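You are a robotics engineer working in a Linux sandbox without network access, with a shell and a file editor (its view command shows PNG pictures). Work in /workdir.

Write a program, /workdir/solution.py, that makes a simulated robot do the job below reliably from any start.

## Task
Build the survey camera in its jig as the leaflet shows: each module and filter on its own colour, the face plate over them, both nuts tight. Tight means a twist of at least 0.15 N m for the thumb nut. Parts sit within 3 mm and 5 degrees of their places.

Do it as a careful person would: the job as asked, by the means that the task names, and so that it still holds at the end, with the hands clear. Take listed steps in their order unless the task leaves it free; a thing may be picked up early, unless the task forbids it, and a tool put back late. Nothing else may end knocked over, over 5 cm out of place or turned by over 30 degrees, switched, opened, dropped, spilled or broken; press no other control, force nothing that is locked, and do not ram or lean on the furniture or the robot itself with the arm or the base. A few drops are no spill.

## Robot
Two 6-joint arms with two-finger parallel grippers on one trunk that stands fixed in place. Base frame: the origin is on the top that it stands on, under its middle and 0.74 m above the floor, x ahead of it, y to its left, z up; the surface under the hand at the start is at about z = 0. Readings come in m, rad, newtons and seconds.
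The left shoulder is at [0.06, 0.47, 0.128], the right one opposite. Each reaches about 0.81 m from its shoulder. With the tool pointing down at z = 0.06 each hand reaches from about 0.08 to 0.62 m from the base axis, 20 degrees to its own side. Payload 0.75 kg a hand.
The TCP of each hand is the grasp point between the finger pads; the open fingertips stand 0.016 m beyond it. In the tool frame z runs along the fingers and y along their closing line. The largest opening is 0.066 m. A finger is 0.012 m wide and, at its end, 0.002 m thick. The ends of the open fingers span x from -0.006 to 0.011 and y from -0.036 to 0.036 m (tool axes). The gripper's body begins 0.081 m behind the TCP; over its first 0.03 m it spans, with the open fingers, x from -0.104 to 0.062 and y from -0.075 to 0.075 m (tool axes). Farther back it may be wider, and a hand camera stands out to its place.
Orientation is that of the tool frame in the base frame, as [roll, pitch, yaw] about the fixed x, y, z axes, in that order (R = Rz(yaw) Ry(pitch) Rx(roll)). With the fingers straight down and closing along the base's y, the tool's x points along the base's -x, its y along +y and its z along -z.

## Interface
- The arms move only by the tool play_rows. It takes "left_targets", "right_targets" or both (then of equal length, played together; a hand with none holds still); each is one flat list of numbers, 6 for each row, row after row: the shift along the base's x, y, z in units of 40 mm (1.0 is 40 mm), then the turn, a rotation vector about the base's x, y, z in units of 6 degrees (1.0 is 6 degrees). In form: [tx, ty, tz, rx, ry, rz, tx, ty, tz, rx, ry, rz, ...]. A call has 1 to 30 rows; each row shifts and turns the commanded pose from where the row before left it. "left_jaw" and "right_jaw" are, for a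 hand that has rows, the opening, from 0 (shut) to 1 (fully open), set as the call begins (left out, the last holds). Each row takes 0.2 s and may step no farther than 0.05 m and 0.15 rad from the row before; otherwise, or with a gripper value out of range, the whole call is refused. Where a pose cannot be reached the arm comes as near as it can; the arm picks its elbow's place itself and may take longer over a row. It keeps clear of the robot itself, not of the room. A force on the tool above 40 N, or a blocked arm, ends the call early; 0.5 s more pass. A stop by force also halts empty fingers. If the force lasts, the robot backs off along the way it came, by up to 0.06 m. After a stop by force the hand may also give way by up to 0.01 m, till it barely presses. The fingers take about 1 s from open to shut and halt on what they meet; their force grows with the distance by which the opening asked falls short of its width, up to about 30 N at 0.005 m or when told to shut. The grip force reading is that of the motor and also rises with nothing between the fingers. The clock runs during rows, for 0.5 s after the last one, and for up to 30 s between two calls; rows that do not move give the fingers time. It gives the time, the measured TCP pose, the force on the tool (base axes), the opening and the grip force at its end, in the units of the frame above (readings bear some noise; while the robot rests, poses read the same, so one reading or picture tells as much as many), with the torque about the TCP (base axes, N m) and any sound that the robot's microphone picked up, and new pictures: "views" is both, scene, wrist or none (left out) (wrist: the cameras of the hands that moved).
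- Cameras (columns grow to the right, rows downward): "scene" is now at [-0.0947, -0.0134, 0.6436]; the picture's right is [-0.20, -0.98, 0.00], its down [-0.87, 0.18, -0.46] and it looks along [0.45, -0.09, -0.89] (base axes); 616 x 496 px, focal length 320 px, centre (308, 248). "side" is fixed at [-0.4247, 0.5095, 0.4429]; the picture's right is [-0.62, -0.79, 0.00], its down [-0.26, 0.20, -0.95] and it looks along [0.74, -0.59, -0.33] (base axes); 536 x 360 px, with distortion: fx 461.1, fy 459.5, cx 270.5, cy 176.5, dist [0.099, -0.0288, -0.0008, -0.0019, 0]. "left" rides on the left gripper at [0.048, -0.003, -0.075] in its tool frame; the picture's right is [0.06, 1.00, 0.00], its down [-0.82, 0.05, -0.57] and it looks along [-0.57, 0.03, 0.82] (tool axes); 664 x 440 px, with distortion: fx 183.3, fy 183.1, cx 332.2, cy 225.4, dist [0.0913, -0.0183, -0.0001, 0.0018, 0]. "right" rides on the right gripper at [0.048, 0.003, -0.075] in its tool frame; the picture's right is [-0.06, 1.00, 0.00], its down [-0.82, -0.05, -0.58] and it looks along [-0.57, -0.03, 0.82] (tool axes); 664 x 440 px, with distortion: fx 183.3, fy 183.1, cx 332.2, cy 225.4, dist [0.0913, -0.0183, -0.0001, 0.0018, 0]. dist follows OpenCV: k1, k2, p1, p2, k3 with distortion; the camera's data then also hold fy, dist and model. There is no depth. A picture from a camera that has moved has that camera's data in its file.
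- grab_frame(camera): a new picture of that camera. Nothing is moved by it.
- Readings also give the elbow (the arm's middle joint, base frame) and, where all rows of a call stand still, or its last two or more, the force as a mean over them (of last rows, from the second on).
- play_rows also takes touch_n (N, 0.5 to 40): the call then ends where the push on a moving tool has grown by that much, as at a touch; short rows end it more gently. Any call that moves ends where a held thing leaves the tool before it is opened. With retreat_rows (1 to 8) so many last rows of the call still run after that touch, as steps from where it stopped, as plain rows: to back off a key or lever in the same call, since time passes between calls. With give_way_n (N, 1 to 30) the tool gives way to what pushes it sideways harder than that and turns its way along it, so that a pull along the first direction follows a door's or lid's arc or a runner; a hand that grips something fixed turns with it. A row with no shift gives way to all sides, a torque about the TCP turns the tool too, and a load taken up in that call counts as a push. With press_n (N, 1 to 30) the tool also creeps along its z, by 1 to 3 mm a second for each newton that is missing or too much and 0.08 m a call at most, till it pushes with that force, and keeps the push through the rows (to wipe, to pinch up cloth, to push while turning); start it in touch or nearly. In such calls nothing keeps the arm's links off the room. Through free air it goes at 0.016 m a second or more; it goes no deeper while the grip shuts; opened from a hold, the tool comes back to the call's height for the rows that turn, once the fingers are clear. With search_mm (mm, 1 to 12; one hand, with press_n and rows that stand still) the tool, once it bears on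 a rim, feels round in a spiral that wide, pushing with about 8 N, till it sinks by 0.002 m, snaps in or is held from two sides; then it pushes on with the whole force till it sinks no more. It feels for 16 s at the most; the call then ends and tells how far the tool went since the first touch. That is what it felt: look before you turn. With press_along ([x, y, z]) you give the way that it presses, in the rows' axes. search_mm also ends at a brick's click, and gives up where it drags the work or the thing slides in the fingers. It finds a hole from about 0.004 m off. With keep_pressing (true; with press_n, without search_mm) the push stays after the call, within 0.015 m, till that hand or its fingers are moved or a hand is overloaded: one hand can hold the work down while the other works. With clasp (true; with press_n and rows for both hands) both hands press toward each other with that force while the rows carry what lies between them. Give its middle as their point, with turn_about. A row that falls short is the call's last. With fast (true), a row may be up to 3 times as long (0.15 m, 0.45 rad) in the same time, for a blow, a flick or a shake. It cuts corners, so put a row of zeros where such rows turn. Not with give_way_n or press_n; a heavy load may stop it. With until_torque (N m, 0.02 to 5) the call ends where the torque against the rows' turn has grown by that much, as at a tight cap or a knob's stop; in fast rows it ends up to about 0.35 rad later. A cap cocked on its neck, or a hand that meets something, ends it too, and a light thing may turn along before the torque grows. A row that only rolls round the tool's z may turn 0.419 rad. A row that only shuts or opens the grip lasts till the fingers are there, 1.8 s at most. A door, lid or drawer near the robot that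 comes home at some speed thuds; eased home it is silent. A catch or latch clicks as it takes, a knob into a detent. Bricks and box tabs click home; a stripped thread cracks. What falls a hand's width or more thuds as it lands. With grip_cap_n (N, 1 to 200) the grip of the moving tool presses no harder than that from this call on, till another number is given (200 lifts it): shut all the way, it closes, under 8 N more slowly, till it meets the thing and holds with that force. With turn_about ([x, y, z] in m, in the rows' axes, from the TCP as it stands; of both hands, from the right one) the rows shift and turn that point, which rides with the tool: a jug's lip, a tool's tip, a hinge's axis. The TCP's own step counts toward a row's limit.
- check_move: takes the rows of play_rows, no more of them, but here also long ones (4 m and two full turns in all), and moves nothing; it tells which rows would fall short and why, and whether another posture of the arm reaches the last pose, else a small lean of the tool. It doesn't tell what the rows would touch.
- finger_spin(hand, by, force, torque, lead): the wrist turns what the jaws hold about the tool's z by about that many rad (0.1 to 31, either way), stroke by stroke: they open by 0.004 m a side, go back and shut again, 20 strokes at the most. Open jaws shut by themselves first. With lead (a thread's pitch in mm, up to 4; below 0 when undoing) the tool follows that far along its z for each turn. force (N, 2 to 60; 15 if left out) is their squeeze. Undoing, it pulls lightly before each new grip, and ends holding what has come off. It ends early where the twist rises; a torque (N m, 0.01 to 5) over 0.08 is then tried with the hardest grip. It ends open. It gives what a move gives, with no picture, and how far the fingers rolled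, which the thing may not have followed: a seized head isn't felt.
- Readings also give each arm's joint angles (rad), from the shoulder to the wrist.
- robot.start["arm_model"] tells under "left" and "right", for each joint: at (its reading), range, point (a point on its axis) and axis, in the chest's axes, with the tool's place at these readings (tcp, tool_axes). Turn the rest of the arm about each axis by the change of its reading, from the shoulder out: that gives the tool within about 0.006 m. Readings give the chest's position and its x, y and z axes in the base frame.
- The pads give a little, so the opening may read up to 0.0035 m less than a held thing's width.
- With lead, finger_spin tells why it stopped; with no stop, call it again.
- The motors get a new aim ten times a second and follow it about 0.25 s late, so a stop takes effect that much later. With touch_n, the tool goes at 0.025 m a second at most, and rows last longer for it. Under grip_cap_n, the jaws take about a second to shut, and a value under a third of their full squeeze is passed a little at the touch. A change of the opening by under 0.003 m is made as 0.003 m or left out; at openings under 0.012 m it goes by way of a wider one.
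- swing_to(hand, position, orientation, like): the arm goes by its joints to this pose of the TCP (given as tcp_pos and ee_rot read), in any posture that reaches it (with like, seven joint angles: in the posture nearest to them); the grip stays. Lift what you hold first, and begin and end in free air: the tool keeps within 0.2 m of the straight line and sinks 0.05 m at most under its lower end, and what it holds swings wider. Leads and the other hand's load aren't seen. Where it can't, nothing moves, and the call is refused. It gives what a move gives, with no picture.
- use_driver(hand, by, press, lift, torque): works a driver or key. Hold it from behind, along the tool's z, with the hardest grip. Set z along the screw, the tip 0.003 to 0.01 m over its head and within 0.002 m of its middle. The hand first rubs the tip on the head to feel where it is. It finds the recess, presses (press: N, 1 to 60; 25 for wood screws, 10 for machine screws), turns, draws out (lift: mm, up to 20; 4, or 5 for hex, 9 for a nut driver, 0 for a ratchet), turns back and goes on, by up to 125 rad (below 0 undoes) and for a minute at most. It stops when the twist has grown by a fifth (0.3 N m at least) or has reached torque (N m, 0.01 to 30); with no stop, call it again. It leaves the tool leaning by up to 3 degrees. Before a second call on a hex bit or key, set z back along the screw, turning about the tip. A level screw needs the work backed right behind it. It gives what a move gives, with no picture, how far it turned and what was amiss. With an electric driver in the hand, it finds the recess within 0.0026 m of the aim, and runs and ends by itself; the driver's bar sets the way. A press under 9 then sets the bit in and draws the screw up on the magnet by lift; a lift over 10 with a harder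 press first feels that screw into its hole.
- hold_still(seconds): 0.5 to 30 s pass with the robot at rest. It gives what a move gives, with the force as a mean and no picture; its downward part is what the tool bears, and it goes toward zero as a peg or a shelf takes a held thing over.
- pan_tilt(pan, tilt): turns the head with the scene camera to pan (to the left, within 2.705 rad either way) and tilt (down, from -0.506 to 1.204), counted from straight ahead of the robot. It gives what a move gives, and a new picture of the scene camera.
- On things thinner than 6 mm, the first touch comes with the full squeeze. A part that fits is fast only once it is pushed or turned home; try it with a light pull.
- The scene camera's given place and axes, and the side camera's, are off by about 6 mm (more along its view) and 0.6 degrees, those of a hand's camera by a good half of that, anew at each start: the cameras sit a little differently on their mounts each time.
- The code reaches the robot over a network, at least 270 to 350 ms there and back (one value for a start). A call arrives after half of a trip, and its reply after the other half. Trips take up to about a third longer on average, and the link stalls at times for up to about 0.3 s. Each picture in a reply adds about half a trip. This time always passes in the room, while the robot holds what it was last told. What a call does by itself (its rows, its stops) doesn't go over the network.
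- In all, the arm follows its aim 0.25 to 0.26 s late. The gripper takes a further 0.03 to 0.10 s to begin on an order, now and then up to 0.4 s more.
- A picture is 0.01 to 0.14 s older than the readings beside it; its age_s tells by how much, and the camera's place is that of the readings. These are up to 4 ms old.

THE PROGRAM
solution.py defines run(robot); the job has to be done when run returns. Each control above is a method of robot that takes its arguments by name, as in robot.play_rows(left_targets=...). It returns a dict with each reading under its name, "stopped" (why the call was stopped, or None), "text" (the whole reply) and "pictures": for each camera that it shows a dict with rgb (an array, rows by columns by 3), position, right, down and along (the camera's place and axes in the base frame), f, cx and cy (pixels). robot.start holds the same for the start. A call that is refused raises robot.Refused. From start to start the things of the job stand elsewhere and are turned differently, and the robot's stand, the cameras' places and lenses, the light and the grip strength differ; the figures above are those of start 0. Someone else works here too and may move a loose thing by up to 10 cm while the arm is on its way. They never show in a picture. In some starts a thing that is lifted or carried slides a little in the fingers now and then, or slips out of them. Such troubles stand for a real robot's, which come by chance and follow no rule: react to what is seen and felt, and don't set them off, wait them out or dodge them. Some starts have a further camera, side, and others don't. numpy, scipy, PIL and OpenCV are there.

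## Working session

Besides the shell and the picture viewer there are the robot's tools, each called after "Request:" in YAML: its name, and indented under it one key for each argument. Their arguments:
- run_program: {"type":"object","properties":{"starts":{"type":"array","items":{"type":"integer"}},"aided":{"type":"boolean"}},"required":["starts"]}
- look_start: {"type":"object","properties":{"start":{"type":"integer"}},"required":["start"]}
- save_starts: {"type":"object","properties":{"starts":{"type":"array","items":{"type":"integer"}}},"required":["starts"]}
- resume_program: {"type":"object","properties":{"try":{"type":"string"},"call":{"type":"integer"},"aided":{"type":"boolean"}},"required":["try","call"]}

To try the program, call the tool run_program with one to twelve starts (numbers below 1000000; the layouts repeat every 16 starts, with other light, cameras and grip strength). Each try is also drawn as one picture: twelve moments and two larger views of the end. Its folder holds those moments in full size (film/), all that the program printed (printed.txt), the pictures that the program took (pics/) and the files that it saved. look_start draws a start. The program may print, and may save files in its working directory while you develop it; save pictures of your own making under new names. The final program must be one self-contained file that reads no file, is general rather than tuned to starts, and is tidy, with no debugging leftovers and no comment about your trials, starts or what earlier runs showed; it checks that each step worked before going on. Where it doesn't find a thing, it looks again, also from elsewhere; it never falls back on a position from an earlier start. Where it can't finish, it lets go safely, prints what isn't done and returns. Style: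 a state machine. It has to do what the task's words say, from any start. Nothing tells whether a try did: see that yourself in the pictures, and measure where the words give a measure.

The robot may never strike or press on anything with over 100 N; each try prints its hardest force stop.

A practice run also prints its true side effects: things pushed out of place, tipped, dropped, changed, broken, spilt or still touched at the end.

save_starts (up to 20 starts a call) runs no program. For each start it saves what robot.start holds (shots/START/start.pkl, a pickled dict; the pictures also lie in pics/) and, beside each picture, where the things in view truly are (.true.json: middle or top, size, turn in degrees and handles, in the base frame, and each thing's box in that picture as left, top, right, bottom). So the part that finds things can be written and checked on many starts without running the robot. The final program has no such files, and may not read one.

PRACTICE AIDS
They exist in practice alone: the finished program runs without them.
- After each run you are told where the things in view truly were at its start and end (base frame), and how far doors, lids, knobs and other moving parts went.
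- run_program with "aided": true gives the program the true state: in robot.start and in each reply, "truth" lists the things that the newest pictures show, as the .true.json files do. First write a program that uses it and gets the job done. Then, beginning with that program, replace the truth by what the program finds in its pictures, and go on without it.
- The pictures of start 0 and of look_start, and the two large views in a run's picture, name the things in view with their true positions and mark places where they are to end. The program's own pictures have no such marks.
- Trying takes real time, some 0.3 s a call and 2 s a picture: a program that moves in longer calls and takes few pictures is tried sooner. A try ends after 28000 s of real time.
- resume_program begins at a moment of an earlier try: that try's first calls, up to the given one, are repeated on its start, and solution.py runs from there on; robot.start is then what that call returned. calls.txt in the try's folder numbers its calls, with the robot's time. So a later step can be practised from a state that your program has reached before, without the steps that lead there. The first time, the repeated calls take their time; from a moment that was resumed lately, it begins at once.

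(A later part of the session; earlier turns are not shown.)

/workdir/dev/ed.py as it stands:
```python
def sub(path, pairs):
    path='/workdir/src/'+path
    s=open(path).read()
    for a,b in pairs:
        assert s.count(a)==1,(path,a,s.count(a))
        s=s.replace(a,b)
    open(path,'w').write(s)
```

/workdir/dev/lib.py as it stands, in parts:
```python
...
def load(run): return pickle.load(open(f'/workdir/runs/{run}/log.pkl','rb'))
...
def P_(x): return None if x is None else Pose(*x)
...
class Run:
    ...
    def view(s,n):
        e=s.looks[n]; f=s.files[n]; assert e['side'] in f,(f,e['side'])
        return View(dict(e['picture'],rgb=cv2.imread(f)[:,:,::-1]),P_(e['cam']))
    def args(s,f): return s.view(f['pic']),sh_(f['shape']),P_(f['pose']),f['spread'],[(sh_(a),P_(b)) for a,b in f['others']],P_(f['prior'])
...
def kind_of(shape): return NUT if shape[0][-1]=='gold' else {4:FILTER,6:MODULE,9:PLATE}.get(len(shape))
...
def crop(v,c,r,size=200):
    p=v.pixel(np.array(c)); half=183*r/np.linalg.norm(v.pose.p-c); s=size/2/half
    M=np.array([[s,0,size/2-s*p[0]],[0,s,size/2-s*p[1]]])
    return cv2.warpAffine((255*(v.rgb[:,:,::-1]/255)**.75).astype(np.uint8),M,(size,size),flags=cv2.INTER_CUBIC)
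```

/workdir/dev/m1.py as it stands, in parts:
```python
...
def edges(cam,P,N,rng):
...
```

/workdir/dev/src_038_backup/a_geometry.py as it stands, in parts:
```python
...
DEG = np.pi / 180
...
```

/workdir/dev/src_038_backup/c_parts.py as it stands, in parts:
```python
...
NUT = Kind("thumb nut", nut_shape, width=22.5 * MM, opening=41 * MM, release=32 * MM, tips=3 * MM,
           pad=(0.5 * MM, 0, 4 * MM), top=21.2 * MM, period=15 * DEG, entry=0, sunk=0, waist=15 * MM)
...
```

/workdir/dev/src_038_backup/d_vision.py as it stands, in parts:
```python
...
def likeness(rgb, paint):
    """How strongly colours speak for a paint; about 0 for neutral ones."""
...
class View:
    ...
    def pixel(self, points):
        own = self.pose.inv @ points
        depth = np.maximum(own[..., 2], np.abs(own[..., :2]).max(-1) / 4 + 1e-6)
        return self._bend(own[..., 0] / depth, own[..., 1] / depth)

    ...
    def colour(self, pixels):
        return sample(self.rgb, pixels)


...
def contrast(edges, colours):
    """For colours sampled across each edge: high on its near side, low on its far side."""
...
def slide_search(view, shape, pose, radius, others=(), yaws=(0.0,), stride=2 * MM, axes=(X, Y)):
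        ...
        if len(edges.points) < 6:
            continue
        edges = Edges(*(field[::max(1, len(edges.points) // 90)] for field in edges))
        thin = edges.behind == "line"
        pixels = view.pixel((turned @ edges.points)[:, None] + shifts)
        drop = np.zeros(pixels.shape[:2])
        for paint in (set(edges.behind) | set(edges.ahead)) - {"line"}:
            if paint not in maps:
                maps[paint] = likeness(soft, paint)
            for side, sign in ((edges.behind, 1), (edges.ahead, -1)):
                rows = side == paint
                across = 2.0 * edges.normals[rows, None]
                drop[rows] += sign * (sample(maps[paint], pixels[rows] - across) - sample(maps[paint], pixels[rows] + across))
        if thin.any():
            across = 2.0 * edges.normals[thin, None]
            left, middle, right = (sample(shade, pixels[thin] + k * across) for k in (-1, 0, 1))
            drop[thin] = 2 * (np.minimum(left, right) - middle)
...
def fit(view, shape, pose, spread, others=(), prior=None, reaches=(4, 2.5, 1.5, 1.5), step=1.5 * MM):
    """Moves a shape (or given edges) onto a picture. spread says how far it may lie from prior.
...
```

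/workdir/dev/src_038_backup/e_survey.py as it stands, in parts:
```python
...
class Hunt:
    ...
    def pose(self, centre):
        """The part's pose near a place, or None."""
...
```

```bash
cd /workdir && awk '/^CHOOSE/{n++} n==11{print} /DROP/{if(n==11)exit}' runs/044_start122/say.txt | cut -c1-170 | sed 's/, (\[287, 2, 60\], 60.0, 0)//; s/ cpu=[0-9]*//'
```

```text
CHOOSE gold thumb nut left c426 t=1032.3 
APPROACH gold thumb nut left c426 t=1032.3 
   look#116 c429 t=1043.6 w=41.3 tool [ 22.5 313.4 111.9] truth [([26, 314, 11], 121.0, 0)]
     slide nut:gol 0.35 [ 0. -6.  0.  0.]
     fit sight_loose nut:gol 0.81 42 d [-0.   0.1  0.5  0.7  2.  -0. ] at [ 23.8 314.    0.5] lean 0.1
GRASP gold thumb nut left c429 t=1043.6 
   look#117 c432 t=1050.0 w=41.3 tool [ 23.3 310.8  59.8] truth [([26, 314, 11], 121.0, 0)]
     slide nut:gol 0.15 [ 2. -2.  0.  0.]
     fit sight_loose nut:gol 0.47 27 d [-1.9  1.8  1.2 -2.2 -0.5 -0.3] at [ 23.9 313.8   1.2] lean 0.1
APPROACH gold thumb nut left c432 t=1050.0 
   look#118 c435 t=1056.4 w=41.3 tool [ 23.9 312.1 106.8] truth [([26, 314, 11], 121.0, 0)]
     slide nut:gol 0.22 [0. 0. 0. 0.]
     fit sight_loose nut:gol 0.79 46 d [ 0.3 -0.4  0.6  0.6 -0.1 -0. ] at [ 24.  313.6   0.6] lean 0.0
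GRASP gold thumb nut left c435 t=1056.4 
   look#119 c438 t=1062.7 w=41.3 tool [ 24.9 311.8  60.4] truth [([26, 314, 11], 121.0, 0)]
     slide nut:gol 0.15 [ 2. -2.  0.  0.]
     fit sight_loose nut:gol 0.47 27 d [-2.   2.5  1.2 -1.7  0.1 -0.3] at [ 24.1 314.1   1.2] lean 0.1
APPROACH gold thumb nut left c438 t=1062.7 
   look#120 c441 t=1069.1 w=41.3 tool [ 23.6 312.3 107.1] truth [([26, 314, 11], 121.0, 0)]
     slide nut:gol 0.29 [ 0. -2.  0.  0.]
     fit sight_loose nut:gol 0.72 42 d [-0.1  2.3  0.5  1.8 -0.1  0. ] at [ 23.9 313.9   0.5] lean 0.1
GRASP gold thumb nut left c441 t=1069.1 
   look#121 c444 t=1075.4 w=41.3 tool [ 23.7 311.   60.7] truth [([26, 314, 11], 121.0, 0)]
     slide nut:gol 0.14 [ 0. -4.  0.  0.]
     fit sight_loose nut:gol 0.22 13 d [ 0.   3.9  1.2 -2.  -0.5 -0. ] at [ 24.  313.8   1.2] lean 0.1
APPROACH gold thumb nut left c444 t=1075.4 
   look#122 c447 t=1081.8 w=41.3 tool [ 24.5 312.9 107.5] truth [([26, 314, 11], 121.0, 0)]
     slide nut:gol 0.25 [0. 0. 0. 0.]
     fit sight_loose nut:gol 0.76 44 d [0.1 0.1 0.6 0.9 1.3 0. ] at [ 24.  313.9   0.6] lean 0.1
GRASP gold thumb nut left c447 t=1081.8 
   look#123 c450 t=1088.1 w=41.3 tool [ 23.3 309.9  59.9] truth [([26, 314, 11], 121.0, 0)]
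     slide nut:gol 0.13 [ 2. -2.  0.  0.]
     fit sight_loose nut:gol 0.31 18 d [-2.   1.8  1.2 -1.9 -1.6 -0.2] at [ 24.  313.8   1.2] lean 0.1
APPROACH gold thumb nut left c450 t=1088.1 
   look#124 c453 t=1094.4 w=41.3 tool [ 23.8 311.7 108.4] truth [([26, 314, 11], 121.0, 0)]
     slide nut:gol 0.19 [ 0. -2.  0.  0.]
     fit sight_loose nut:gol 0.67 39 d [-0.1  1.8  0.6  1.2 -0.2  0.1] at [ 23.9 313.8   0.6] lean 0.1
SEARCH gold thumb nut left c453 t=1094.4 
EXAMINE gold thumb nut left c456 t=1104.0 
   look#125 c458 t=1113.1 w=66.0 tool [-26.1 309.9 107.6] truth [([26, 314, 11], 121.0, 0)]
     slide nut:gol 0.93 [ 0. -6.  0.  0.]
     fit sight_loose nut:gol 0.89 34 d [-0.3  0.6 -0.1  1.2 -1.4  0. ] at [ 23.3 314.3  -0.1] lean 0.1
   look#126 c461 t=1127.2 w=66.0 tool [ 61.9 287.5 107.6] truth [([26, 314, 11], 121.0, 0)]
     slide nut:gol 0.66 [ 0. -8.  0.  0.]
     fit sight_loose nut:gol 0.79 30 d [-0.9  1.9  0.   3.5  2.9  0.3] at [ 22.7 313.6   0. ] lean 0.3
APPROACH gold thumb nut left c461 t=1127.2 
   look#127 c464 t=1139.2 w=41.0 tool [ 21.4 312.8 107.3] truth [([26, 314, 11], 121.0, 0)]
     slide nut:gol 0.19 [ 0. -2.  0.  0.]
     fit sight_loose nut:gol 0.57 33 d [ 0.4  1.1  0.6  0.   0.2 -0. ] at [ 23.7 313.4   0.6] lean 0.0
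SEARCH gold thumb nut left c464 t=1139.2 
EXAMINE gold thumb nut left c467 t=1150.0 
   look#128 c469 t=1158.8 w=66.0 tool [-27.3 309.3 107.9] truth [([26, 314, 11], 121.0, 0)]
     slide nut:gol 0.96 [ 0. -6.  0.  0.]
     fit sight_loose nut:gol 0.89 34 d [-0.4  0.7 -0.1  0.5 -0.2 -0. ] at [ 23.3 314.4  -0.1] lean 0.0
   look#129 c472 t=1172.7 w=66.0 tool [ 62.9 288.4 108.1] truth [([26, 314, 11], 121.0, 0)]
     slide nut:gol 0.62 [ 0. -8.  0.  0.]
     fit sight_loose nut:gol 0.79 30 d [-0.6  1.7  0.1  3.9  3.3 -0.1] at [ 23.  313.4   0.1] lean 0.3
APPROACH gold thumb nut left c472 t=1172.7 
   look#130 c475 t=1184.6 w=41.0 tool [ 19.4 311.8 108.1] truth [([26, 314, 11], 121.0, 0)]
     slide nut:gol 0.21 [ 0. -2.  0.  0.]
     fit sight_loose nut:gol 0.50 29 d [ 0.3  1.3  0.6  0.7 -0.1 -0. ] at [ 23.6 313.7   0.6] lean 0.0
SEARCH gold thumb nut left c475 t=1184.6 
EXAMINE gold thumb nut left c478 t=1195.5 
   look#131 c480 t=1204.2 w=66.0 tool [-26.7 308.3 107.9] truth [([26, 314, 11], 121.0, 0)]
     slide nut:gol 0.96 [ 0. -6.  0.  0.]
     fit sight_loose nut:gol 0.87 33 d [-0.5  0.5 -0.1  3.3 -0.9  0. ] at [ 23.2 314.4  -0.1] lean 0.2
   look#132 c483 t=1218.2 w=66.0 tool [ 61.5 287.7 108.7] truth [([26, 314, 11], 121.0, 0)]
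     slide nut:gol 0.65 [ 0. -8.  0.  0.]
     fit sight_loose nut:gol 0.79 30 d [-0.7  1.9  0.   5.8  1.  -0. ] at [ 23.  313.8   0. ] lean 0.3
APPROACH gold thumb nut left c483 t=1218.2 
   look#133 c486 t=1230.0 w=41.0 tool [ 20.2 311.2 107. ] truth [([26, 314, 11], 121.0, 0)]
     slide nut:gol 0.17 [-2. -2.  0.  0.]
     fit sight_loose nut:gol 0.41 24 d [ 2.1  1.2  0.6  0.2  0.8 -0.1] at [ 23.3 313.6   0.6] lean 0.0
SEARCH gold thumb nut left c486 t=1230.0 
EXAMINE gold thumb nut left c489 t=1240.9 
   look#134 c491 t=1249.8 w=66.0 tool [-27.4 308.1 108.2] truth [([26, 314, 11], 121.0, 0)]
     slide nut:gol 0.96 [ 0. -6.  0.  0.]
     fit sight_loose nut:gol 0.89 34 d [-0.3  0.8 -0.1  3.6 -0.6  0. ] at [ 23.4 314.5  -0.1] lean 0.2
   look#135 c494 t=1263.8 w=66.0 tool [ 61.9 287.6 109.1] truth [([26, 314, 11], 121.0, 0)]
     slide nut:gol 0.64 [ 0. -8.  0.  0.]
     fit sight_loose nut:gol 0.79 30 d [-0.4  1.8  0.1  2.2 -0.8  0. ] at [ 23.2 313.5   0.1] lean 0.1
APPROACH gold thumb nut left c494 t=1263.8 
   look#136 c497 t=1275.4 w=41.0 tool [ 20.5 312.6 107.1] truth [([26, 314, 11], 121.0, 0)]
     slide nut:gol 0.20 [ 0. -2.  0.  0.]
     fit sight_loose nut:gol 0.64 37 d [ 0.1  1.2  0.6  0.7  0.6 -0. ] at [ 23.5 313.6   0.6] lean 0.1
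GRASP gold thumb nut left c497 t=1275.4 
   look#137 c500 t=1281.8 w=41.0 tool [ 22.9 311.1  58.8] truth [([26, 314, 11], 121.0, 0)]
     slide nut:gol 0.24 [-2.  0.  0.  0.]
     fit sight_loose nut:gol 0.76 44 d [ 2.2  0.3  1.1  0.   0.3 -0. ] at [ 23.7 314.    1.1] lean 0.0
   grip t=1287.6 w=22.8 g=27.7 tz=0.05 q5=-0.114 lag5=-23  
  DROP at 15 of 28 [164.  223.5 109.6]
```

```bash
cd /workdir/dev && cat > v1.py <<'EOF'
from lib import *
R=Run('044_start122')
ims=[]
for n in (116,117,121,125,126,133,137,102):
    v=R.view(n); c=np.array([.0235,.314,.015]) if n!=102 else P_(R.looks[n]['tool'])@np.array([0,0,.01])
    ims.append(crop(v,c,.035,300))
cv2.imwrite('../view/a.png',np.vstack([np.hstack(ims[:4]),np.hstack(ims[4:])]))
for n in (116,117,121,125):
    v=R.view(n); print(n,P_(R.looks[n]['tool']).yaw/DEG,[v.colour(v.pixel(np.array([.0235+dx,.314+dy,.021]))).round() for dx,dy in((.007,0),(-.007,0),(0,.007),(0,-.007))], v.colour(v.pixel(np.array([.0235+.03,.314,0]))).round())
EOF
python v1.py; sed -n 1,135p ../src/d_vision.py
```

```text
116 91.07186400001945 [array([242., 240., 223.]), array([244., 242., 226.]), array([243., 241., 238.]), array([244., 241., 204.])] [141. 157. 180.]
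117 90.08661102990692 [array([254., 252., 251.]), array([255., 254., 251.]), array([254., 252., 251.]), array([254., 253., 250.])] [130. 146. 167.]
121 89.89581343019687 [array([255., 255., 255.]), array([255., 255., 255.]), array([255., 255., 254.]), array([255., 255., 255.])] [141. 157. 180.]
125 -168.3803806307931 [array([113.,  84.,  27.]), array([106.,  79.,  23.]), array([107.,  80.,  23.]), array([158., 116.,  40.])] [ 99. 120. 146.]

# ----------------------------------------------------------------------------- pictures and edge fitting

def log_colour(rgb):
    return np.log(np.asarray(rgb, np.float32) + 12)


def chroma(rgb):
    """Colour apart from brightness, as a complex number."""
    r, g, b = np.moveaxis(log_colour(rgb), -1, 0)
    return (2 * r - g - b) / 6 ** 0.5 + 1j * (g - b) / 2 ** 0.5


HUES = {"red": 0, "gold": 48, "green": 132, "blue": 212, "purple": 277}
NEUTRAL = ("", "white", "skip")


def likeness(rgb, paint):
    """How strongly colours speak for a paint; about 0 for neutral ones."""
    if paint in HUES:
        own = chroma(rgb) * np.exp(-1j * HUES[paint] * DEG)
        return np.clip(own.real - 0.8 * np.abs(own.imag), -0.1, 1.1)
    if paint == "black":
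        return np.clip(0.6 * (np.log(200) - log_colour(rgb).max(-1)) - 0.6 * np.abs(chroma(rgb)), -0.3, 1.2)
    return np.zeros(np.shape(rgb)[:-1])


class View:
    """A picture, its lens, and the pose of its camera (x right, y down, z along)."""

    def __init__(self, picture, pose=None):
        self.rgb = np.asarray(picture["rgb"], np.float32)
        self.focal = np.array([picture["f"], picture.get("fy") or picture["f"]], float)
        self.centre = np.array([picture["cx"], picture["cy"]], float) - 0.5
        self.dist = np.zeros(5) if picture.get("dist") is None else np.array(picture["dist"], float)
        axes = np.array([picture["right"], picture["down"], picture["along"]], float).T
        self.pose = pose or Pose(picture["position"], square_up(axes))

    def _bend(self, x, y):
        k1, k2, p1, p2, k3 = self.dist
        r2 = np.minimum(x * x + y * y, 4.5)
        gain = 1 + r2 * (k1 + r2 * (k2 + r2 * k3))
        bent = (x * gain + 2 * p1 * x * y + p2 * (r2 + 2 * x * x), y * gain + p1 * (r2 + 2 * y * y) + 2 * p2 * x * y)
        return np.stack(bent, -1) * self.focal + self.centre

    def pixel(self, points):
        own = self.pose.inv @ points
        depth = np.maximum(own[..., 2], np.abs(own[..., :2]).max(-1) / 4 + 1e-6)
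        return self._bend(own[..., 0] / depth, own[..., 1] / depth)

    def ray(self, pixels):
        flat = (pixels - self.centre) / self.focal
        for _ in range(10 if self.dist.any() else 0):
            flat = flat + 0.9 * (pixels - self._bend(flat[..., 0], flat[..., 1])) / self.focal
        return unit(np.concatenate([flat, np.ones_like(flat[..., :1])], -1)) @ self.pose.R.T

    def on_level(self, pixels, z):
        rays = self.ray(np.asarray(pixels, float))
        return self.pose.p + rays * ((z - self.pose.p[2]) / np.minimum(rays[..., 2:], -1e-3))

    def shows(self, pixels, margin=0):
        height, width = self.rgb.shape[:2]
        return np.all((pixels >= margin) & (pixels <= np.array([width, height]) - 1 - margin), -1)

    def colour(self, pixels):
        return sample(self.rgb, pixels)


def sample(image, pixels):
    """Bilinear values of an image at (column, row) places."""
    height, width = image.shape[:2]
    u = np.clip(pixels[..., 0], 0, width - 1.001)
    v = np.clip(pixels[..., 1], 0, height - 1.001)
    i, j = u.astype(int), v.astype(int)
    a, b = u - i, v - j
    if image.ndim == 3:
        a, b = a[..., None], b[..., None]
    return (image[j, i] * (1 - a) + image[j, i + 1] * a) * (1 - b) + (image[j + 1, i] * (1 - a) + image[j + 1, i + 1] * a) * b


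Edges = namedtuple("Edges", "points normals behind ahead")
Fit = namedtuple("Fit", "pose share count information")
SWELLS = np.array([0.3, 0.4])        # pixels


def visible_edges(view, shape, pose, others=(), step=1.5 * MM, room=1.5):
    """The places where a shape shows a clean change of paint, with the paints on both sides."""
    eye = view.pose.p
    borders, lines = (wire([s for s in shape if s.paint != "skip" and (s.paint == "line") == thin], pose.inv @ eye, step)
                      for thin in (False, True))
    points, tangents = np.hstack([borders, lines])
    thin = np.arange(len(points)) >= len(borders[0])
    pixels = view.pixel(pose @ points)
    along = unit(view.pixel(pose @ (points + tangents * 1e-5)) - pixels)
    normals = np.c_[along[:, 1], -along[:, 0]]
    probes = pixels[:, None] + normals[:, None] * np.array([-room, -0.1, 0.1, room])[:, None]
    depth, paint = cast([(shape, pose), *others], eye, view.ray(probes))
    own = np.abs(depth[:, 1:3] - np.linalg.norm(pose @ points - eye, axis=1)[:, None]) < 1.5 * MM
    nearest = own[np.arange(len(own)), depth[:, 1:3].argmin(1)]
    coloured = (own & np.isin(paint[:, 1:3], list(HUES))).any(1)
    good = (paint[:, 0] == paint[:, 1]) & ((paint[:, 1] == paint[:, 2]) == thin) & (paint[:, 2] == paint[:, 3])
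    good &= nearest & view.shows(pixels, 4) & (coloured | (paint != "skip").all(1)) & ~np.isin(paint, NEUTRAL).all(1)
    paint[thin] = "line"
    return Edges(points[good], normals[good], paint[good, 1], paint[good, 2])


def contrast(edges, colours):
    """For colours sampled across each edge: high on its near side, low on its far side."""
    value = np.zeros(colours.shape[:-1])
    for paint in set(edges.behind) | set(edges.ahead):
        for side, sign in ((edges.behind, 1), (edges.ahead, -1)):
            rows = side == paint
            value[rows] += sign * likeness(colours[rows], paint)
    return value


def find_edges(view, edges, pose, reach):
    """The nearest fitting edge across each expected one: its pixel, and whether there is one."""
    fine, gap = 0.25, 6
    offsets = np.arange(-reach - 2.5, reach + 2.51, fine)
    start = view.pixel(pose @ edges.points)
    colours = view.colour(start[:, None] + edges.normals[:, None] * offsets[:, None])
    value = contrast(edges, colours)
    drop = np.zeros_like(value)
    drop[:, gap:-gap] = value[:, :-2 * gap] - value[:, 2 * gap:]
    change = ndimage.gaussian_filter1d(colours, 2.5, axis=1, order=1, mode="nearest")
    slope = np.linalg.norm(change, axis=2)
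    for side, sign in ((edges.behind, -1), (edges.ahead, 1)):
        slope[side == "gold"] = np.maximum(sign * change[side == "gold"] @ (1, 0, -1), 0)
    thin = edges.behind == "line"
    slope[thin] = drop[thin] = np.maximum(40 * ndimage.gaussian_filter1d(log_colour(colours[thin]).max(-1), 3, axis=1, order=2), 0)
    peak = (slope >= np.roll(slope, 1, 1)) & (slope > np.roll(slope, -1, 1)) & (np.abs(offsets) <= reach)
    merit = np.where(peak & (drop > 0.07), np.minimum(drop, 0.5) * np.sqrt(slope), 0)
    merit *= np.exp(-0.5 * (offsets / reach) ** 2)
    best, rows = np.clip(merit.argmax(1), 1, len(offsets) - 2), np.arange(len(start))
```

View /workdir/view/a.png

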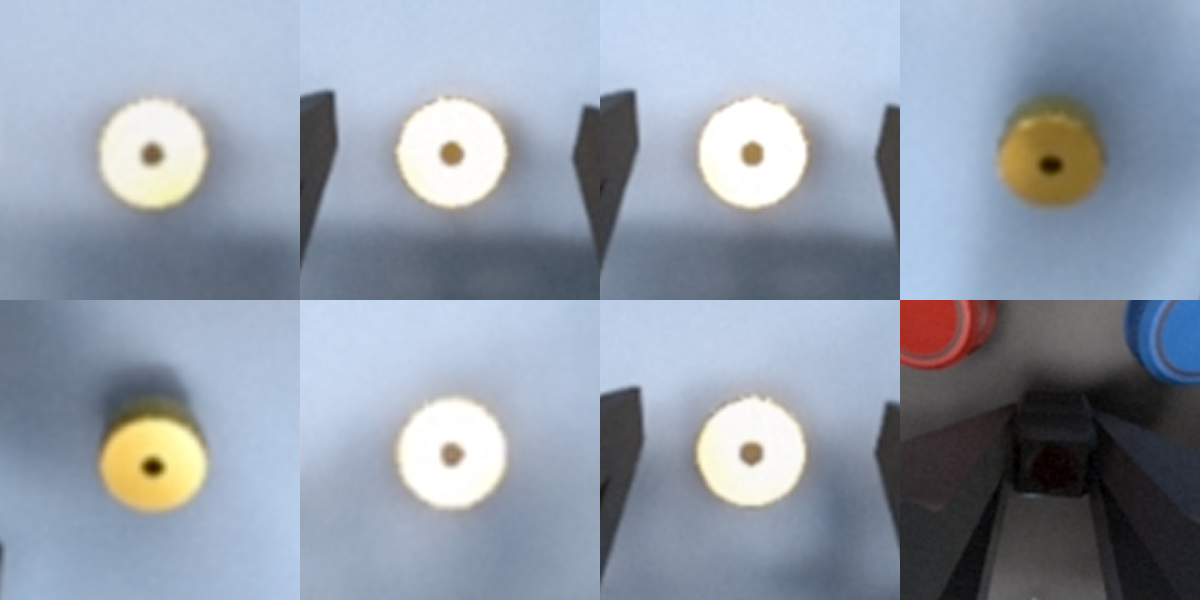

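```bash
cd /workdir && sed -n '135,150p;185,210p' src/d_vision.py && python - <<'EOF'
import sys; sys.path.insert(0,'dev')
from ed import sub
sub('d_vision.py',[
('''

class View:''','''

def gilded(rgb):
    """Brass that mirrors a lamp shows white; gives such colours their gold back."""
    glare = np.clip((rgb[..., :2].min(-1, keepdims=True) - 215) / 30, 0, 1)
    return rgb * (1 - glare * (0, 0.2, 0.6))


class View:'''),
("""    value = contrast(edges, colours)
""","""    brass = (edges.behind == "gold") | (edges.ahead == "gold")
    colours[brass] = gilded(colours[brass])
    value = contrast(edges, colours)
"""),
("maps[paint] = likeness(soft, paint)","maps[paint] = likeness(gilded(soft) if paint == \"gold\" else soft, paint)"),
])
EOF
cd dev; cat > gl1.py <<'EOF'
import lib
from lib import *
import sys
G=lib.gilded; rows=[]
for d in sorted(sum((glob.glob(f'/workdir/runs/{p}*') for p in sys.argv[1:]),[])):
    try: R=Run(os.path.basename(d))
    except Exception: continue
    for f in R.fits:
        if kind_of(f['shape']) is not NUT: continue
        try: v,shape,pose,spread,others,prior=R.args(f)
        except Exception: continue
        px=v.pixel(pose@(Z*.021)); r=int(183*.02/np.linalg.norm(v.pose.p-pose.p))
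        w=v.rgb[max(0,int(px[1])-r):int(px[1])+r,max(0,int(px[0])-r):int(px[0])+r]
        if w.size==0: continue
        blown=(w[...,:2].min(-1)>220).mean()
        if blown<.005: rows.append(None); continue
        lib.gilded=lambda x:x; a=fit(v,shape,pose,spread,others,prior,**f['k'])
        lib.gilded=G; b=fit(v,shape,pose,spread,others,prior,**f['k'])
        rows.append((d.split('/')[-1],f['pic'],f['who'],blown,a.share,b.share,(b.pose.p-a.pose.p)*1000))
pickle.dump(rows,open(f'gl1_{sys.argv[1]}.pkl','wb'))
EOF
(python gl1.py 031 032 036 040 044 > /tmp/a.txt 2>&1 &  python gl1.py 037 038 043 041 >/tmp/b.txt 2>&1; wait); cat /tmp/a.txt /tmp/b.txt; cat > gl2.py <<'EOF'
import pickle,glob,numpy as np
rows=sum((pickle.load(open(f,'rb')) for f in glob.glob('gl1_*.pkl')),[]); n=len(rows); rows=[r for r in rows if r]
print(n,len(rows))
d=np.array([r[5]-r[4] for r in rows]); print('share change pct',np.percentile(d,[0,1,5,25,50,75,95,100]).round(2))
good=[r for r in rows if r[4]>.7]; print('shift',np.percentile([np.hypot(*r[6][:2]) for r in good],[50,90,99,100]).round(2),np.percentile([r[6][2] for r in good],[0,1,50,99,100]).round(2))
for r in sorted(rows,key=lambda r:r[5]-r[4]):
    if abs(r[5]-r[4])>.12 and max(r[4:6])>.55: print(*r[:3],*np.round(r[3:6],2),r[6].round(1))
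EOF
python gl2.py
```

```text
    best, rows = np.clip(merit.argmax(1), 1, len(offsets) - 2), np.arange(len(start))
    a, b, c = slope[rows, best - 1], slope[rows, best], slope[rows, best + 1]
    offset = offsets[best] + fine * np.clip(0.5 * (a - c) / np.minimum(a - 2 * b + c, -1e-9), -1, 1)
    return start + edges.normals * offset[:, None], merit[rows, best] > 0


def slide_search(view, shape, pose, radius, others=(), yaws=(0.0,), stride=2 * MM, axes=(X, Y)):
    """The shift along two axes, and the turn about the upright, that best lay a shape on the picture."""
    grid = np.arange(-radius, radius + 1e-9, stride)
    shifts = grid[:, None, None] * axes[0] + grid[None, :, None] * axes[1]
    shifts = shifts[np.linalg.norm(shifts, axis=2) <= radius + 1e-9]
    soft = cv2.GaussianBlur(view.rgb, (0, 0), 1.0)
    shade = log_colour(soft.max(-1))
    maps, best = {}, (-np.inf, pose)
    for yaw in yaws:
        turned = Pose(pose.p, turn(Z * yaw) @ pose.R)
    swells = np.zeros(2)
    for reach in reaches:
        edges = shape if isinstance(shape, Edges) else visible_edges(view, shape, pose, others, step)
        if len(edges.points) < 6:
            return Fit(pose, 0.0, 0, np.zeros((6, 6)))
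        seen, found = find_edges(view, edges, pose, reach)
        outward = np.c_[np.isin(edges.ahead, NEUTRAL) * 1.0 - np.isin(edges.behind, NEUTRAL), edges.behind == "line"]
        noise = 0.15 * max(1.0, found.sum() / 25) ** 0.5

        def miss(candidate):
            return np.sum((view.pixel(candidate @ edges.points) - seen) * edges.normals, 1) + outward @ swells

        error = miss(pose)
        slopes = np.column_stack([(miss(pose.nudged(d * 1e-5)) - error) / 1e-5 for d in np.eye(6)] + [outward])
        change = np.zeros(8)
        for scale in np.linspace(reach / 2, max(reach / 5, 0.3), 5):
            weight = found / (1 + ((error + slopes @ change) / scale) ** 2) ** 1.5 / noise ** 2
            information = slopes.T @ (slopes * weight[:, None])
            pull = firmness @ np.r_[pose.twist_to(prior), -swells] - slopes.T @ (weight * error)
            change = np.linalg.solve(information + firmness, pull)
        pose, swells = pose.nudged(change[:6]), swells + change[6:]
    count = int(np.sum(found & (np.abs(miss(pose)) < 0.7)))
    cross = information[:6, 6:]
    return Fit(pose, count / len(found), count, information[:6, :6] - cross @ np.linalg.solve((information + firmness)[6:, 6:], cross.T))
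2233 305
share change pct [-0.27 -0.14 -0.09  0.    0.    0.05  0.28  0.71]
shift [0.85 1.54 3.04 3.46] [-3.54 -2.78 -0.89  0.15  0.48]
038_start106 97 sight_loose 0.27 0.86 0.71 [-0.3 -1.  -0.6]
038_start110 98 sight_loose 0.3 0.86 0.72 [ 0.3  0.1 -0.6]
036_start91 23 sight_loose 0.57 0.83 0.7 [ 0.1  0.4 -0.8]
041_start115 88 sight_held 0.02 1.0 0.88 [ 0.  0. -0.]
041_start113 79 sight_held 0.14 0.86 0.74 [-0.1 -0.3 -0.5]
031_start74 39 sight_loose 0.33 0.67 0.8 [-0.1 -0.4 -1.4]
031_start63 18 sight_loose 0.39 0.78 0.91 [-0.1  0.5 -0.5]
041_start115 96 sight_held 0.24 0.53 0.65 [-1.3 -1.3 -3.4]
041_start116 24 sight_held 0.07 0.82 0.95 [ 1.1 -2.8 -2.8]
041_start116 24 sight_held 0.09 0.82 0.95 [ 1.1 -2.8 -2.8]
041_start117 63 sight_held 0.17 0.55 0.69 [-0.1  0.8 -4.5]
044_start122 120 sight_loose 0.32 0.72 0.86 [-0.2 -0.1 -0.7]
032_start69 79 sight_held 0.08 0.8 0.95 [ 0.4 -0.6 -0.6]
041_start116 23 sight_held 0.05 0.8 0.95 [ 0.6 -1.4 -1.8]
038_start102 79 sight_held 0.05 0.85 1.0 [ 0.2 -0.5 -0.8]
032_start69 86 sight_loose 0.39 0.75 0.91 [ 0.1  0.1 -0.4]
031_start74 37 sight_loose 0.34 0.69 0.85 [-0.2 -0.3 -1.1]
044_start122 122 sight_loose 0.33 0.76 0.93 [-0.2 -0.2 -0.6]
038_start104 30 sight_loose 0.28 0.68 0.87 [-0.3  0.1 -0.3]
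044_start122 22 sight_loose 0.24 0.74 0.92 [-0.6  0.  -0.3]
041_start115 96 sight_held 0.24 0.53 0.73 [ 0.   0.1 -2.6]
041_start115 62 sight_held 0.18 0.46 0.68 [-1.5 -1.1 -1.6]
043_start118 23 sight_held 0.07 0.78 1.0 [ 0.2 -0.2 -0.3]
041_start116 24 sight_held 0.07 0.74 0.97 [-0.  -0.2 -0.2]
041_start118 21 sight_held 0.07 0.77 1.0 [ 0.1 -0.3 -0.4]
044_start122 124 sight_loose 0.33 0.67 0.95 [-0.3 -0.1 -0.5]
044_start122 136 sight_loose 0.33 0.64 0.91 [ 0.1 -0.2 -0.7]
037_start95 70 sight_loose 0.7 0.5 0.83 [-0.5 -0.1 -1.3]
044_start122 130 sight_loose 0.3 0.5 0.83 [-0.1 -0.3 -0.9]
044_start122 117 sight_loose 0.36 0.47 0.81 [-0.2 -0.1 -1.6]
044_start122 127 sight_loose 0.33 0.57 0.93 [ 0.  -0.1 -0.7]
043_start116 43 sight_nut 0.05 0.55 0.92 [-0.4 -0.3 -0.4]
044_start122 119 sight_loose 0.36 0.47 0.84 [-0.2 -0.2 -1.4]
038_start109 39 sight_loose 0.73 0.31 0.8 [ 0.2  0.3 -2.3]
044_start122 133 sight_loose 0.33 0.41 0.91 [ 0.1 -0.1 -0.7]
043_start116 38 sight_nut 0.06 0.44 0.95 [4.9 3.2 7.6]
044_start122 123 sight_loose 0.36 0.31 0.83 [-0.2 -0.2 -1.5]
041_start115 96 sight_held 0.21 0.02 0.6 [-2.9 -1.1 -6.6]
044_start122 121 sight_loose 0.36 0.22 0.83 [-0.2 -0.1 -1.3]
036_start93 40 sight_loose 0.74 0.15 0.82 [ 0.2  0.3 -1.3]
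038_start109 82 sight_loose 0.68 0.27 0.98 [ 0.4  0.3 -1.1]
```

```bash
cd /workdir && ls && wc -l src/* && cat src/d_vision.py
```

```text
__pycache__
build.sh
dev
pics
runs
shots
solution.py
src
start0
view
   87 src/a_geometry.py
   95 src/b_shapes.py
  108 src/c_parts.py
  216 src/d_vision.py
  225 src/e_survey.py
  330 src/f_arm.py
  290 src/g_bench.py
  578 src/h_job.py
 1929 total

# ----------------------------------------------------------------------------- pictures and edge fitting

def log_colour(rgb):
    return np.log(np.asarray(rgb, np.float32) + 12)


def chroma(rgb):
    """Colour apart from brightness, as a complex number."""
    r, g, b = np.moveaxis(log_colour(rgb), -1, 0)
    return (2 * r - g - b) / 6 ** 0.5 + 1j * (g - b) / 2 ** 0.5


HUES = {"red": 0, "gold": 48, "green": 132, "blue": 212, "purple": 277}
NEUTRAL = ("", "white", "skip")


def likeness(rgb, paint):
    """How strongly colours speak for a paint; about 0 for neutral ones."""
    if paint in HUES:
        own = chroma(rgb) * np.exp(-1j * HUES[paint] * DEG)
        return np.clip(own.real - 0.8 * np.abs(own.imag), -0.1, 1.1)
    if paint == "black":
        return np.clip(0.6 * (np.log(200) - log_colour(rgb).max(-1)) - 0.6 * np.abs(chroma(rgb)), -0.3, 1.2)
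    return np.zeros(np.shape(rgb)[:-1])


def gilded(rgb):
    """Brass that mirrors a lamp shows white; gives such colours their gold back."""
    glare = np.clip((rgb[..., :2].min(-1, keepdims=True) - 215) / 30, 0, 1)
    return rgb * (1 - glare * (0, 0.2, 0.6))


class View:
    """A picture, its lens, and the pose of its camera (x right, y down, z along)."""

    def __init__(self, picture, pose=None):
        self.rgb = np.asarray(picture["rgb"], np.float32)
        self.focal = np.array([picture["f"], picture.get("fy") or picture["f"]], float)
        self.centre = np.array([picture["cx"], picture["cy"]], float) - 0.5
        self.dist = np.zeros(5) if picture.get("dist") is None else np.array(picture["dist"], float)
        axes = np.array([picture["right"], picture["down"], picture["along"]], float).T
        self.pose = pose or Pose(picture["position"], square_up(axes))

    def _bend(self, x, y):
        k1, k2, p1, p2, k3 = self.dist
        r2 = np.minimum(x * x + y * y, 4.5)
        gain = 1 + r2 * (k1 + r2 * (k2 + r2 * k3))
        bent = (x * gain + 2 * p1 * x * y + p2 * (r2 + 2 * x * x), y * gain + p1 * (r2 + 2 * y * y) + 2 * p2 * x * y)
        return np.stack(bent, -1) * self.focal + self.centre

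    def pixel(self, points):
        own = self.pose.inv @ points
        depth = np.maximum(own[..., 2], np.abs(own[..., :2]).max(-1) / 4 + 1e-6)
        return self._bend(own[..., 0] / depth, own[..., 1] / depth)

    def ray(self, pixels):
        flat = (pixels - self.centre) / self.focal
        for _ in range(10 if self.dist.any() else 0):
            flat = flat + 0.9 * (pixels - self._bend(flat[..., 0], flat[..., 1])) / self.focal
        return unit(np.concatenate([flat, np.ones_like(flat[..., :1])], -1)) @ self.pose.R.T

    def on_level(self, pixels, z):
        rays = self.ray(np.asarray(pixels, float))
        return self.pose.p + rays * ((z - self.pose.p[2]) / np.minimum(rays[..., 2:], -1e-3))

    def shows(self, pixels, margin=0):
        height, width = self.rgb.shape[:2]
        return np.all((pixels >= margin) & (pixels <= np.array([width, height]) - 1 - margin), -1)

    def colour(self, pixels):
        return sample(self.rgb, pixels)


def sample(image, pixels):
    """Bilinear values of an image at (column, row) places."""
    height, width = image.shape[:2]
    u = np.clip(pixels[..., 0], 0, width - 1.001)
    v = np.clip(pixels[..., 1], 0, height - 1.001)
    i, j = u.astype(int), v.astype(int)
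    a, b = u - i, v - j
    if image.ndim == 3:
        a, b = a[..., None], b[..., None]
    return (image[j, i] * (1 - a) + image[j, i + 1] * a) * (1 - b) + (image[j + 1, i] * (1 - a) + image[j + 1, i + 1] * a) * b


Edges = namedtuple("Edges", "points normals behind ahead")
Fit = namedtuple("Fit", "pose share count information")
SWELLS = np.array([0.3, 0.4])        # pixels


def visible_edges(view, shape, pose, others=(), step=1.5 * MM, room=1.5):
    """The places where a shape shows a clean change of paint, with the paints on both sides."""
    eye = view.pose.p
    borders, lines = (wire([s for s in shape if s.paint != "skip" and (s.paint == "line") == thin], pose.inv @ eye, step)
                      for thin in (False, True))
    points, tangents = np.hstack([borders, lines])
    thin = np.arange(len(points)) >= len(borders[0])
    pixels = view.pixel(pose @ points)
    along = unit(view.pixel(pose @ (points + tangents * 1e-5)) - pixels)
    normals = np.c_[along[:, 1], -along[:, 0]]
    probes = pixels[:, None] + normals[:, None] * np.array([-room, -0.1, 0.1, room])[:, None]
    depth, paint = cast([(shape, pose), *others], eye, view.ray(probes))
    own = np.abs(depth[:, 1:3] - np.linalg.norm(pose @ points - eye, axis=1)[:, None]) < 1.5 * MM
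    nearest = own[np.arange(len(own)), depth[:, 1:3].argmin(1)]
    coloured = (own & np.isin(paint[:, 1:3], list(HUES))).any(1)
    good = (paint[:, 0] == paint[:, 1]) & ((paint[:, 1] == paint[:, 2]) == thin) & (paint[:, 2] == paint[:, 3])
    good &= nearest & view.shows(pixels, 4) & (coloured | (paint != "skip").all(1)) & ~np.isin(paint, NEUTRAL).all(1)
    paint[thin] = "line"
    return Edges(points[good], normals[good], paint[good, 1], paint[good, 2])


def contrast(edges, colours):
    """For colours sampled across each edge: high on its near side, low on its far side."""
    value = np.zeros(colours.shape[:-1])
    for paint in set(edges.behind) | set(edges.ahead):
        for side, sign in ((edges.behind, 1), (edges.ahead, -1)):
            rows = side == paint
            value[rows] += sign * likeness(colours[rows], paint)
    return value


def find_edges(view, edges, pose, reach):
    """The nearest fitting edge across each expected one: its pixel, and whether there is one."""
    fine, gap = 0.25, 6
    offsets = np.arange(-reach - 2.5, reach + 2.51, fine)
    start = view.pixel(pose @ edges.points)
    colours = view.colour(start[:, None] + edges.normals[:, None] * offsets[:, None])
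    brass = (edges.behind == "gold") | (edges.ahead == "gold")
    colours[brass] = gilded(colours[brass])
    value = contrast(edges, colours)
    drop = np.zeros_like(value)
    drop[:, gap:-gap] = value[:, :-2 * gap] - value[:, 2 * gap:]
    change = ndimage.gaussian_filter1d(colours, 2.5, axis=1, order=1, mode="nearest")
    slope = np.linalg.norm(change, axis=2)
    for side, sign in ((edges.behind, -1), (edges.ahead, 1)):
        slope[side == "gold"] = np.maximum(sign * change[side == "gold"] @ (1, 0, -1), 0)
    thin = edges.behind == "line"
    slope[thin] = drop[thin] = np.maximum(40 * ndimage.gaussian_filter1d(log_colour(colours[thin]).max(-1), 3, axis=1, order=2), 0)
    peak = (slope >= np.roll(slope, 1, 1)) & (slope > np.roll(slope, -1, 1)) & (np.abs(offsets) <= reach)
    merit = np.where(peak & (drop > 0.07), np.minimum(drop, 0.5) * np.sqrt(slope), 0)
    merit *= np.exp(-0.5 * (offsets / reach) ** 2)
    best, rows = np.clip(merit.argmax(1), 1, len(offsets) - 2), np.arange(len(start))
    a, b, c = slope[rows, best - 1], slope[rows, best], slope[rows, best + 1]
    offset = offsets[best] + fine * np.clip(0.5 * (a - c) / np.minimum(a - 2 * b + c, -1e-9), -1, 1)
    return start + edges.normals * offset[:, None], merit[rows, best] > 0


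def slide_search(view, shape, pose, radius, others=(), yaws=(0.0,), stride=2 * MM, axes=(X, Y)):
    """The shift along two axes, and the turn about the upright, that best lay a shape on the picture."""
    grid = np.arange(-radius, radius + 1e-9, stride)
    shifts = grid[:, None, None] * axes[0] + grid[None, :, None] * axes[1]
    shifts = shifts[np.linalg.norm(shifts, axis=2) <= radius + 1e-9]
    soft = cv2.GaussianBlur(view.rgb, (0, 0), 1.0)
    shade = log_colour(soft.max(-1))
    maps, best = {}, (-np.inf, pose)
    for yaw in yaws:
        turned = Pose(pose.p, turn(Z * yaw) @ pose.R)
        edges = shape if isinstance(shape, Edges) else visible_edges(view, shape, turned, others, 2 * MM)
        if len(edges.points) < 6:
            continue
        edges = Edges(*(field[::max(1, len(edges.points) // 90)] for field in edges))
        thin = edges.behind == "line"
        pixels = view.pixel((turned @ edges.points)[:, None] + shifts)
        drop = np.zeros(pixels.shape[:2])
        for paint in (set(edges.behind) | set(edges.ahead)) - {"line"}:
            if paint not in maps:
                maps[paint] = likeness(gilded(soft) if paint == "gold" else soft, paint)
            for side, sign in ((edges.behind, 1), (edges.ahead, -1)):
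                rows = side == paint
                across = 2.0 * edges.normals[rows, None]
                drop[rows] += sign * (sample(maps[paint], pixels[rows] - across) - sample(maps[paint], pixels[rows] + across))
        if thin.any():
            across = 2.0 * edges.normals[thin, None]
            left, middle, right = (sample(shade, pixels[thin] + k * across) for k in (-1, 0, 1))
            drop[thin] = 2 * (np.minimum(left, right) - middle)
        score = np.tanh(drop / 0.3).mean(0)
        if score.max() > best[0]:
            best = (score.max(), turned.moved(shifts[score.argmax()]))
    return best[1], best[0]


def fit(view, shape, pose, spread, others=(), prior=None, reaches=(4, 2.5, 1.5, 1.5), step=1.5 * MM):
    """Moves a shape (or given edges) onto a picture. spread says how far it may lie from prior.

    Blur and light let painted areas and thin rings seem a little larger or smaller than they are;
    these two swells are further unknowns.
    """
    prior = prior or pose
    spread = np.asarray(spread, float)
    firmness = np.diag(np.r_[np.zeros(6), SWELLS ** -2])
    firmness[:6, :6] = np.diag(spread ** -2.0) if spread.ndim == 1 else np.linalg.inv(spread)
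    swells = np.zeros(2)
    for reach in reaches:
        edges = shape if isinstance(shape, Edges) else visible_edges(view, shape, pose, others, step)
        if len(edges.points) < 6:
            return Fit(pose, 0.0, 0, np.zeros((6, 6)))
        seen, found = find_edges(view, edges, pose, reach)
        outward = np.c_[np.isin(edges.ahead, NEUTRAL) * 1.0 - np.isin(edges.behind, NEUTRAL), edges.behind == "line"]
        noise = 0.15 * max(1.0, found.sum() / 25) ** 0.5

        def miss(candidate):
            return np.sum((view.pixel(candidate @ edges.points) - seen) * edges.normals, 1) + outward @ swells

        error = miss(pose)
        slopes = np.column_stack([(miss(pose.nudged(d * 1e-5)) - error) / 1e-5 for d in np.eye(6)] + [outward])
        change = np.zeros(8)
        for scale in np.linspace(reach / 2, max(reach / 5, 0.3), 5):
            weight = found / (1 + ((error + slopes @ change) / scale) ** 2) ** 1.5 / noise ** 2
            information = slopes.T @ (slopes * weight[:, None])
            pull = firmness @ np.r_[pose.twist_to(prior), -swells] - slopes.T @ (weight * error)
            change = np.linalg.solve(information + firmness, pull)
        pose, swells = pose.nudged(change[:6]), swells + change[6:]
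    count = int(np.sum(found & (np.abs(miss(pose)) < 0.7)))
    cross = information[:6, 6:]
    return Fit(pose, count / len(found), count, information[:6, :6] - cross @ np.linalg.solve((information + firmness)[6:, 6:], cross.T))
```

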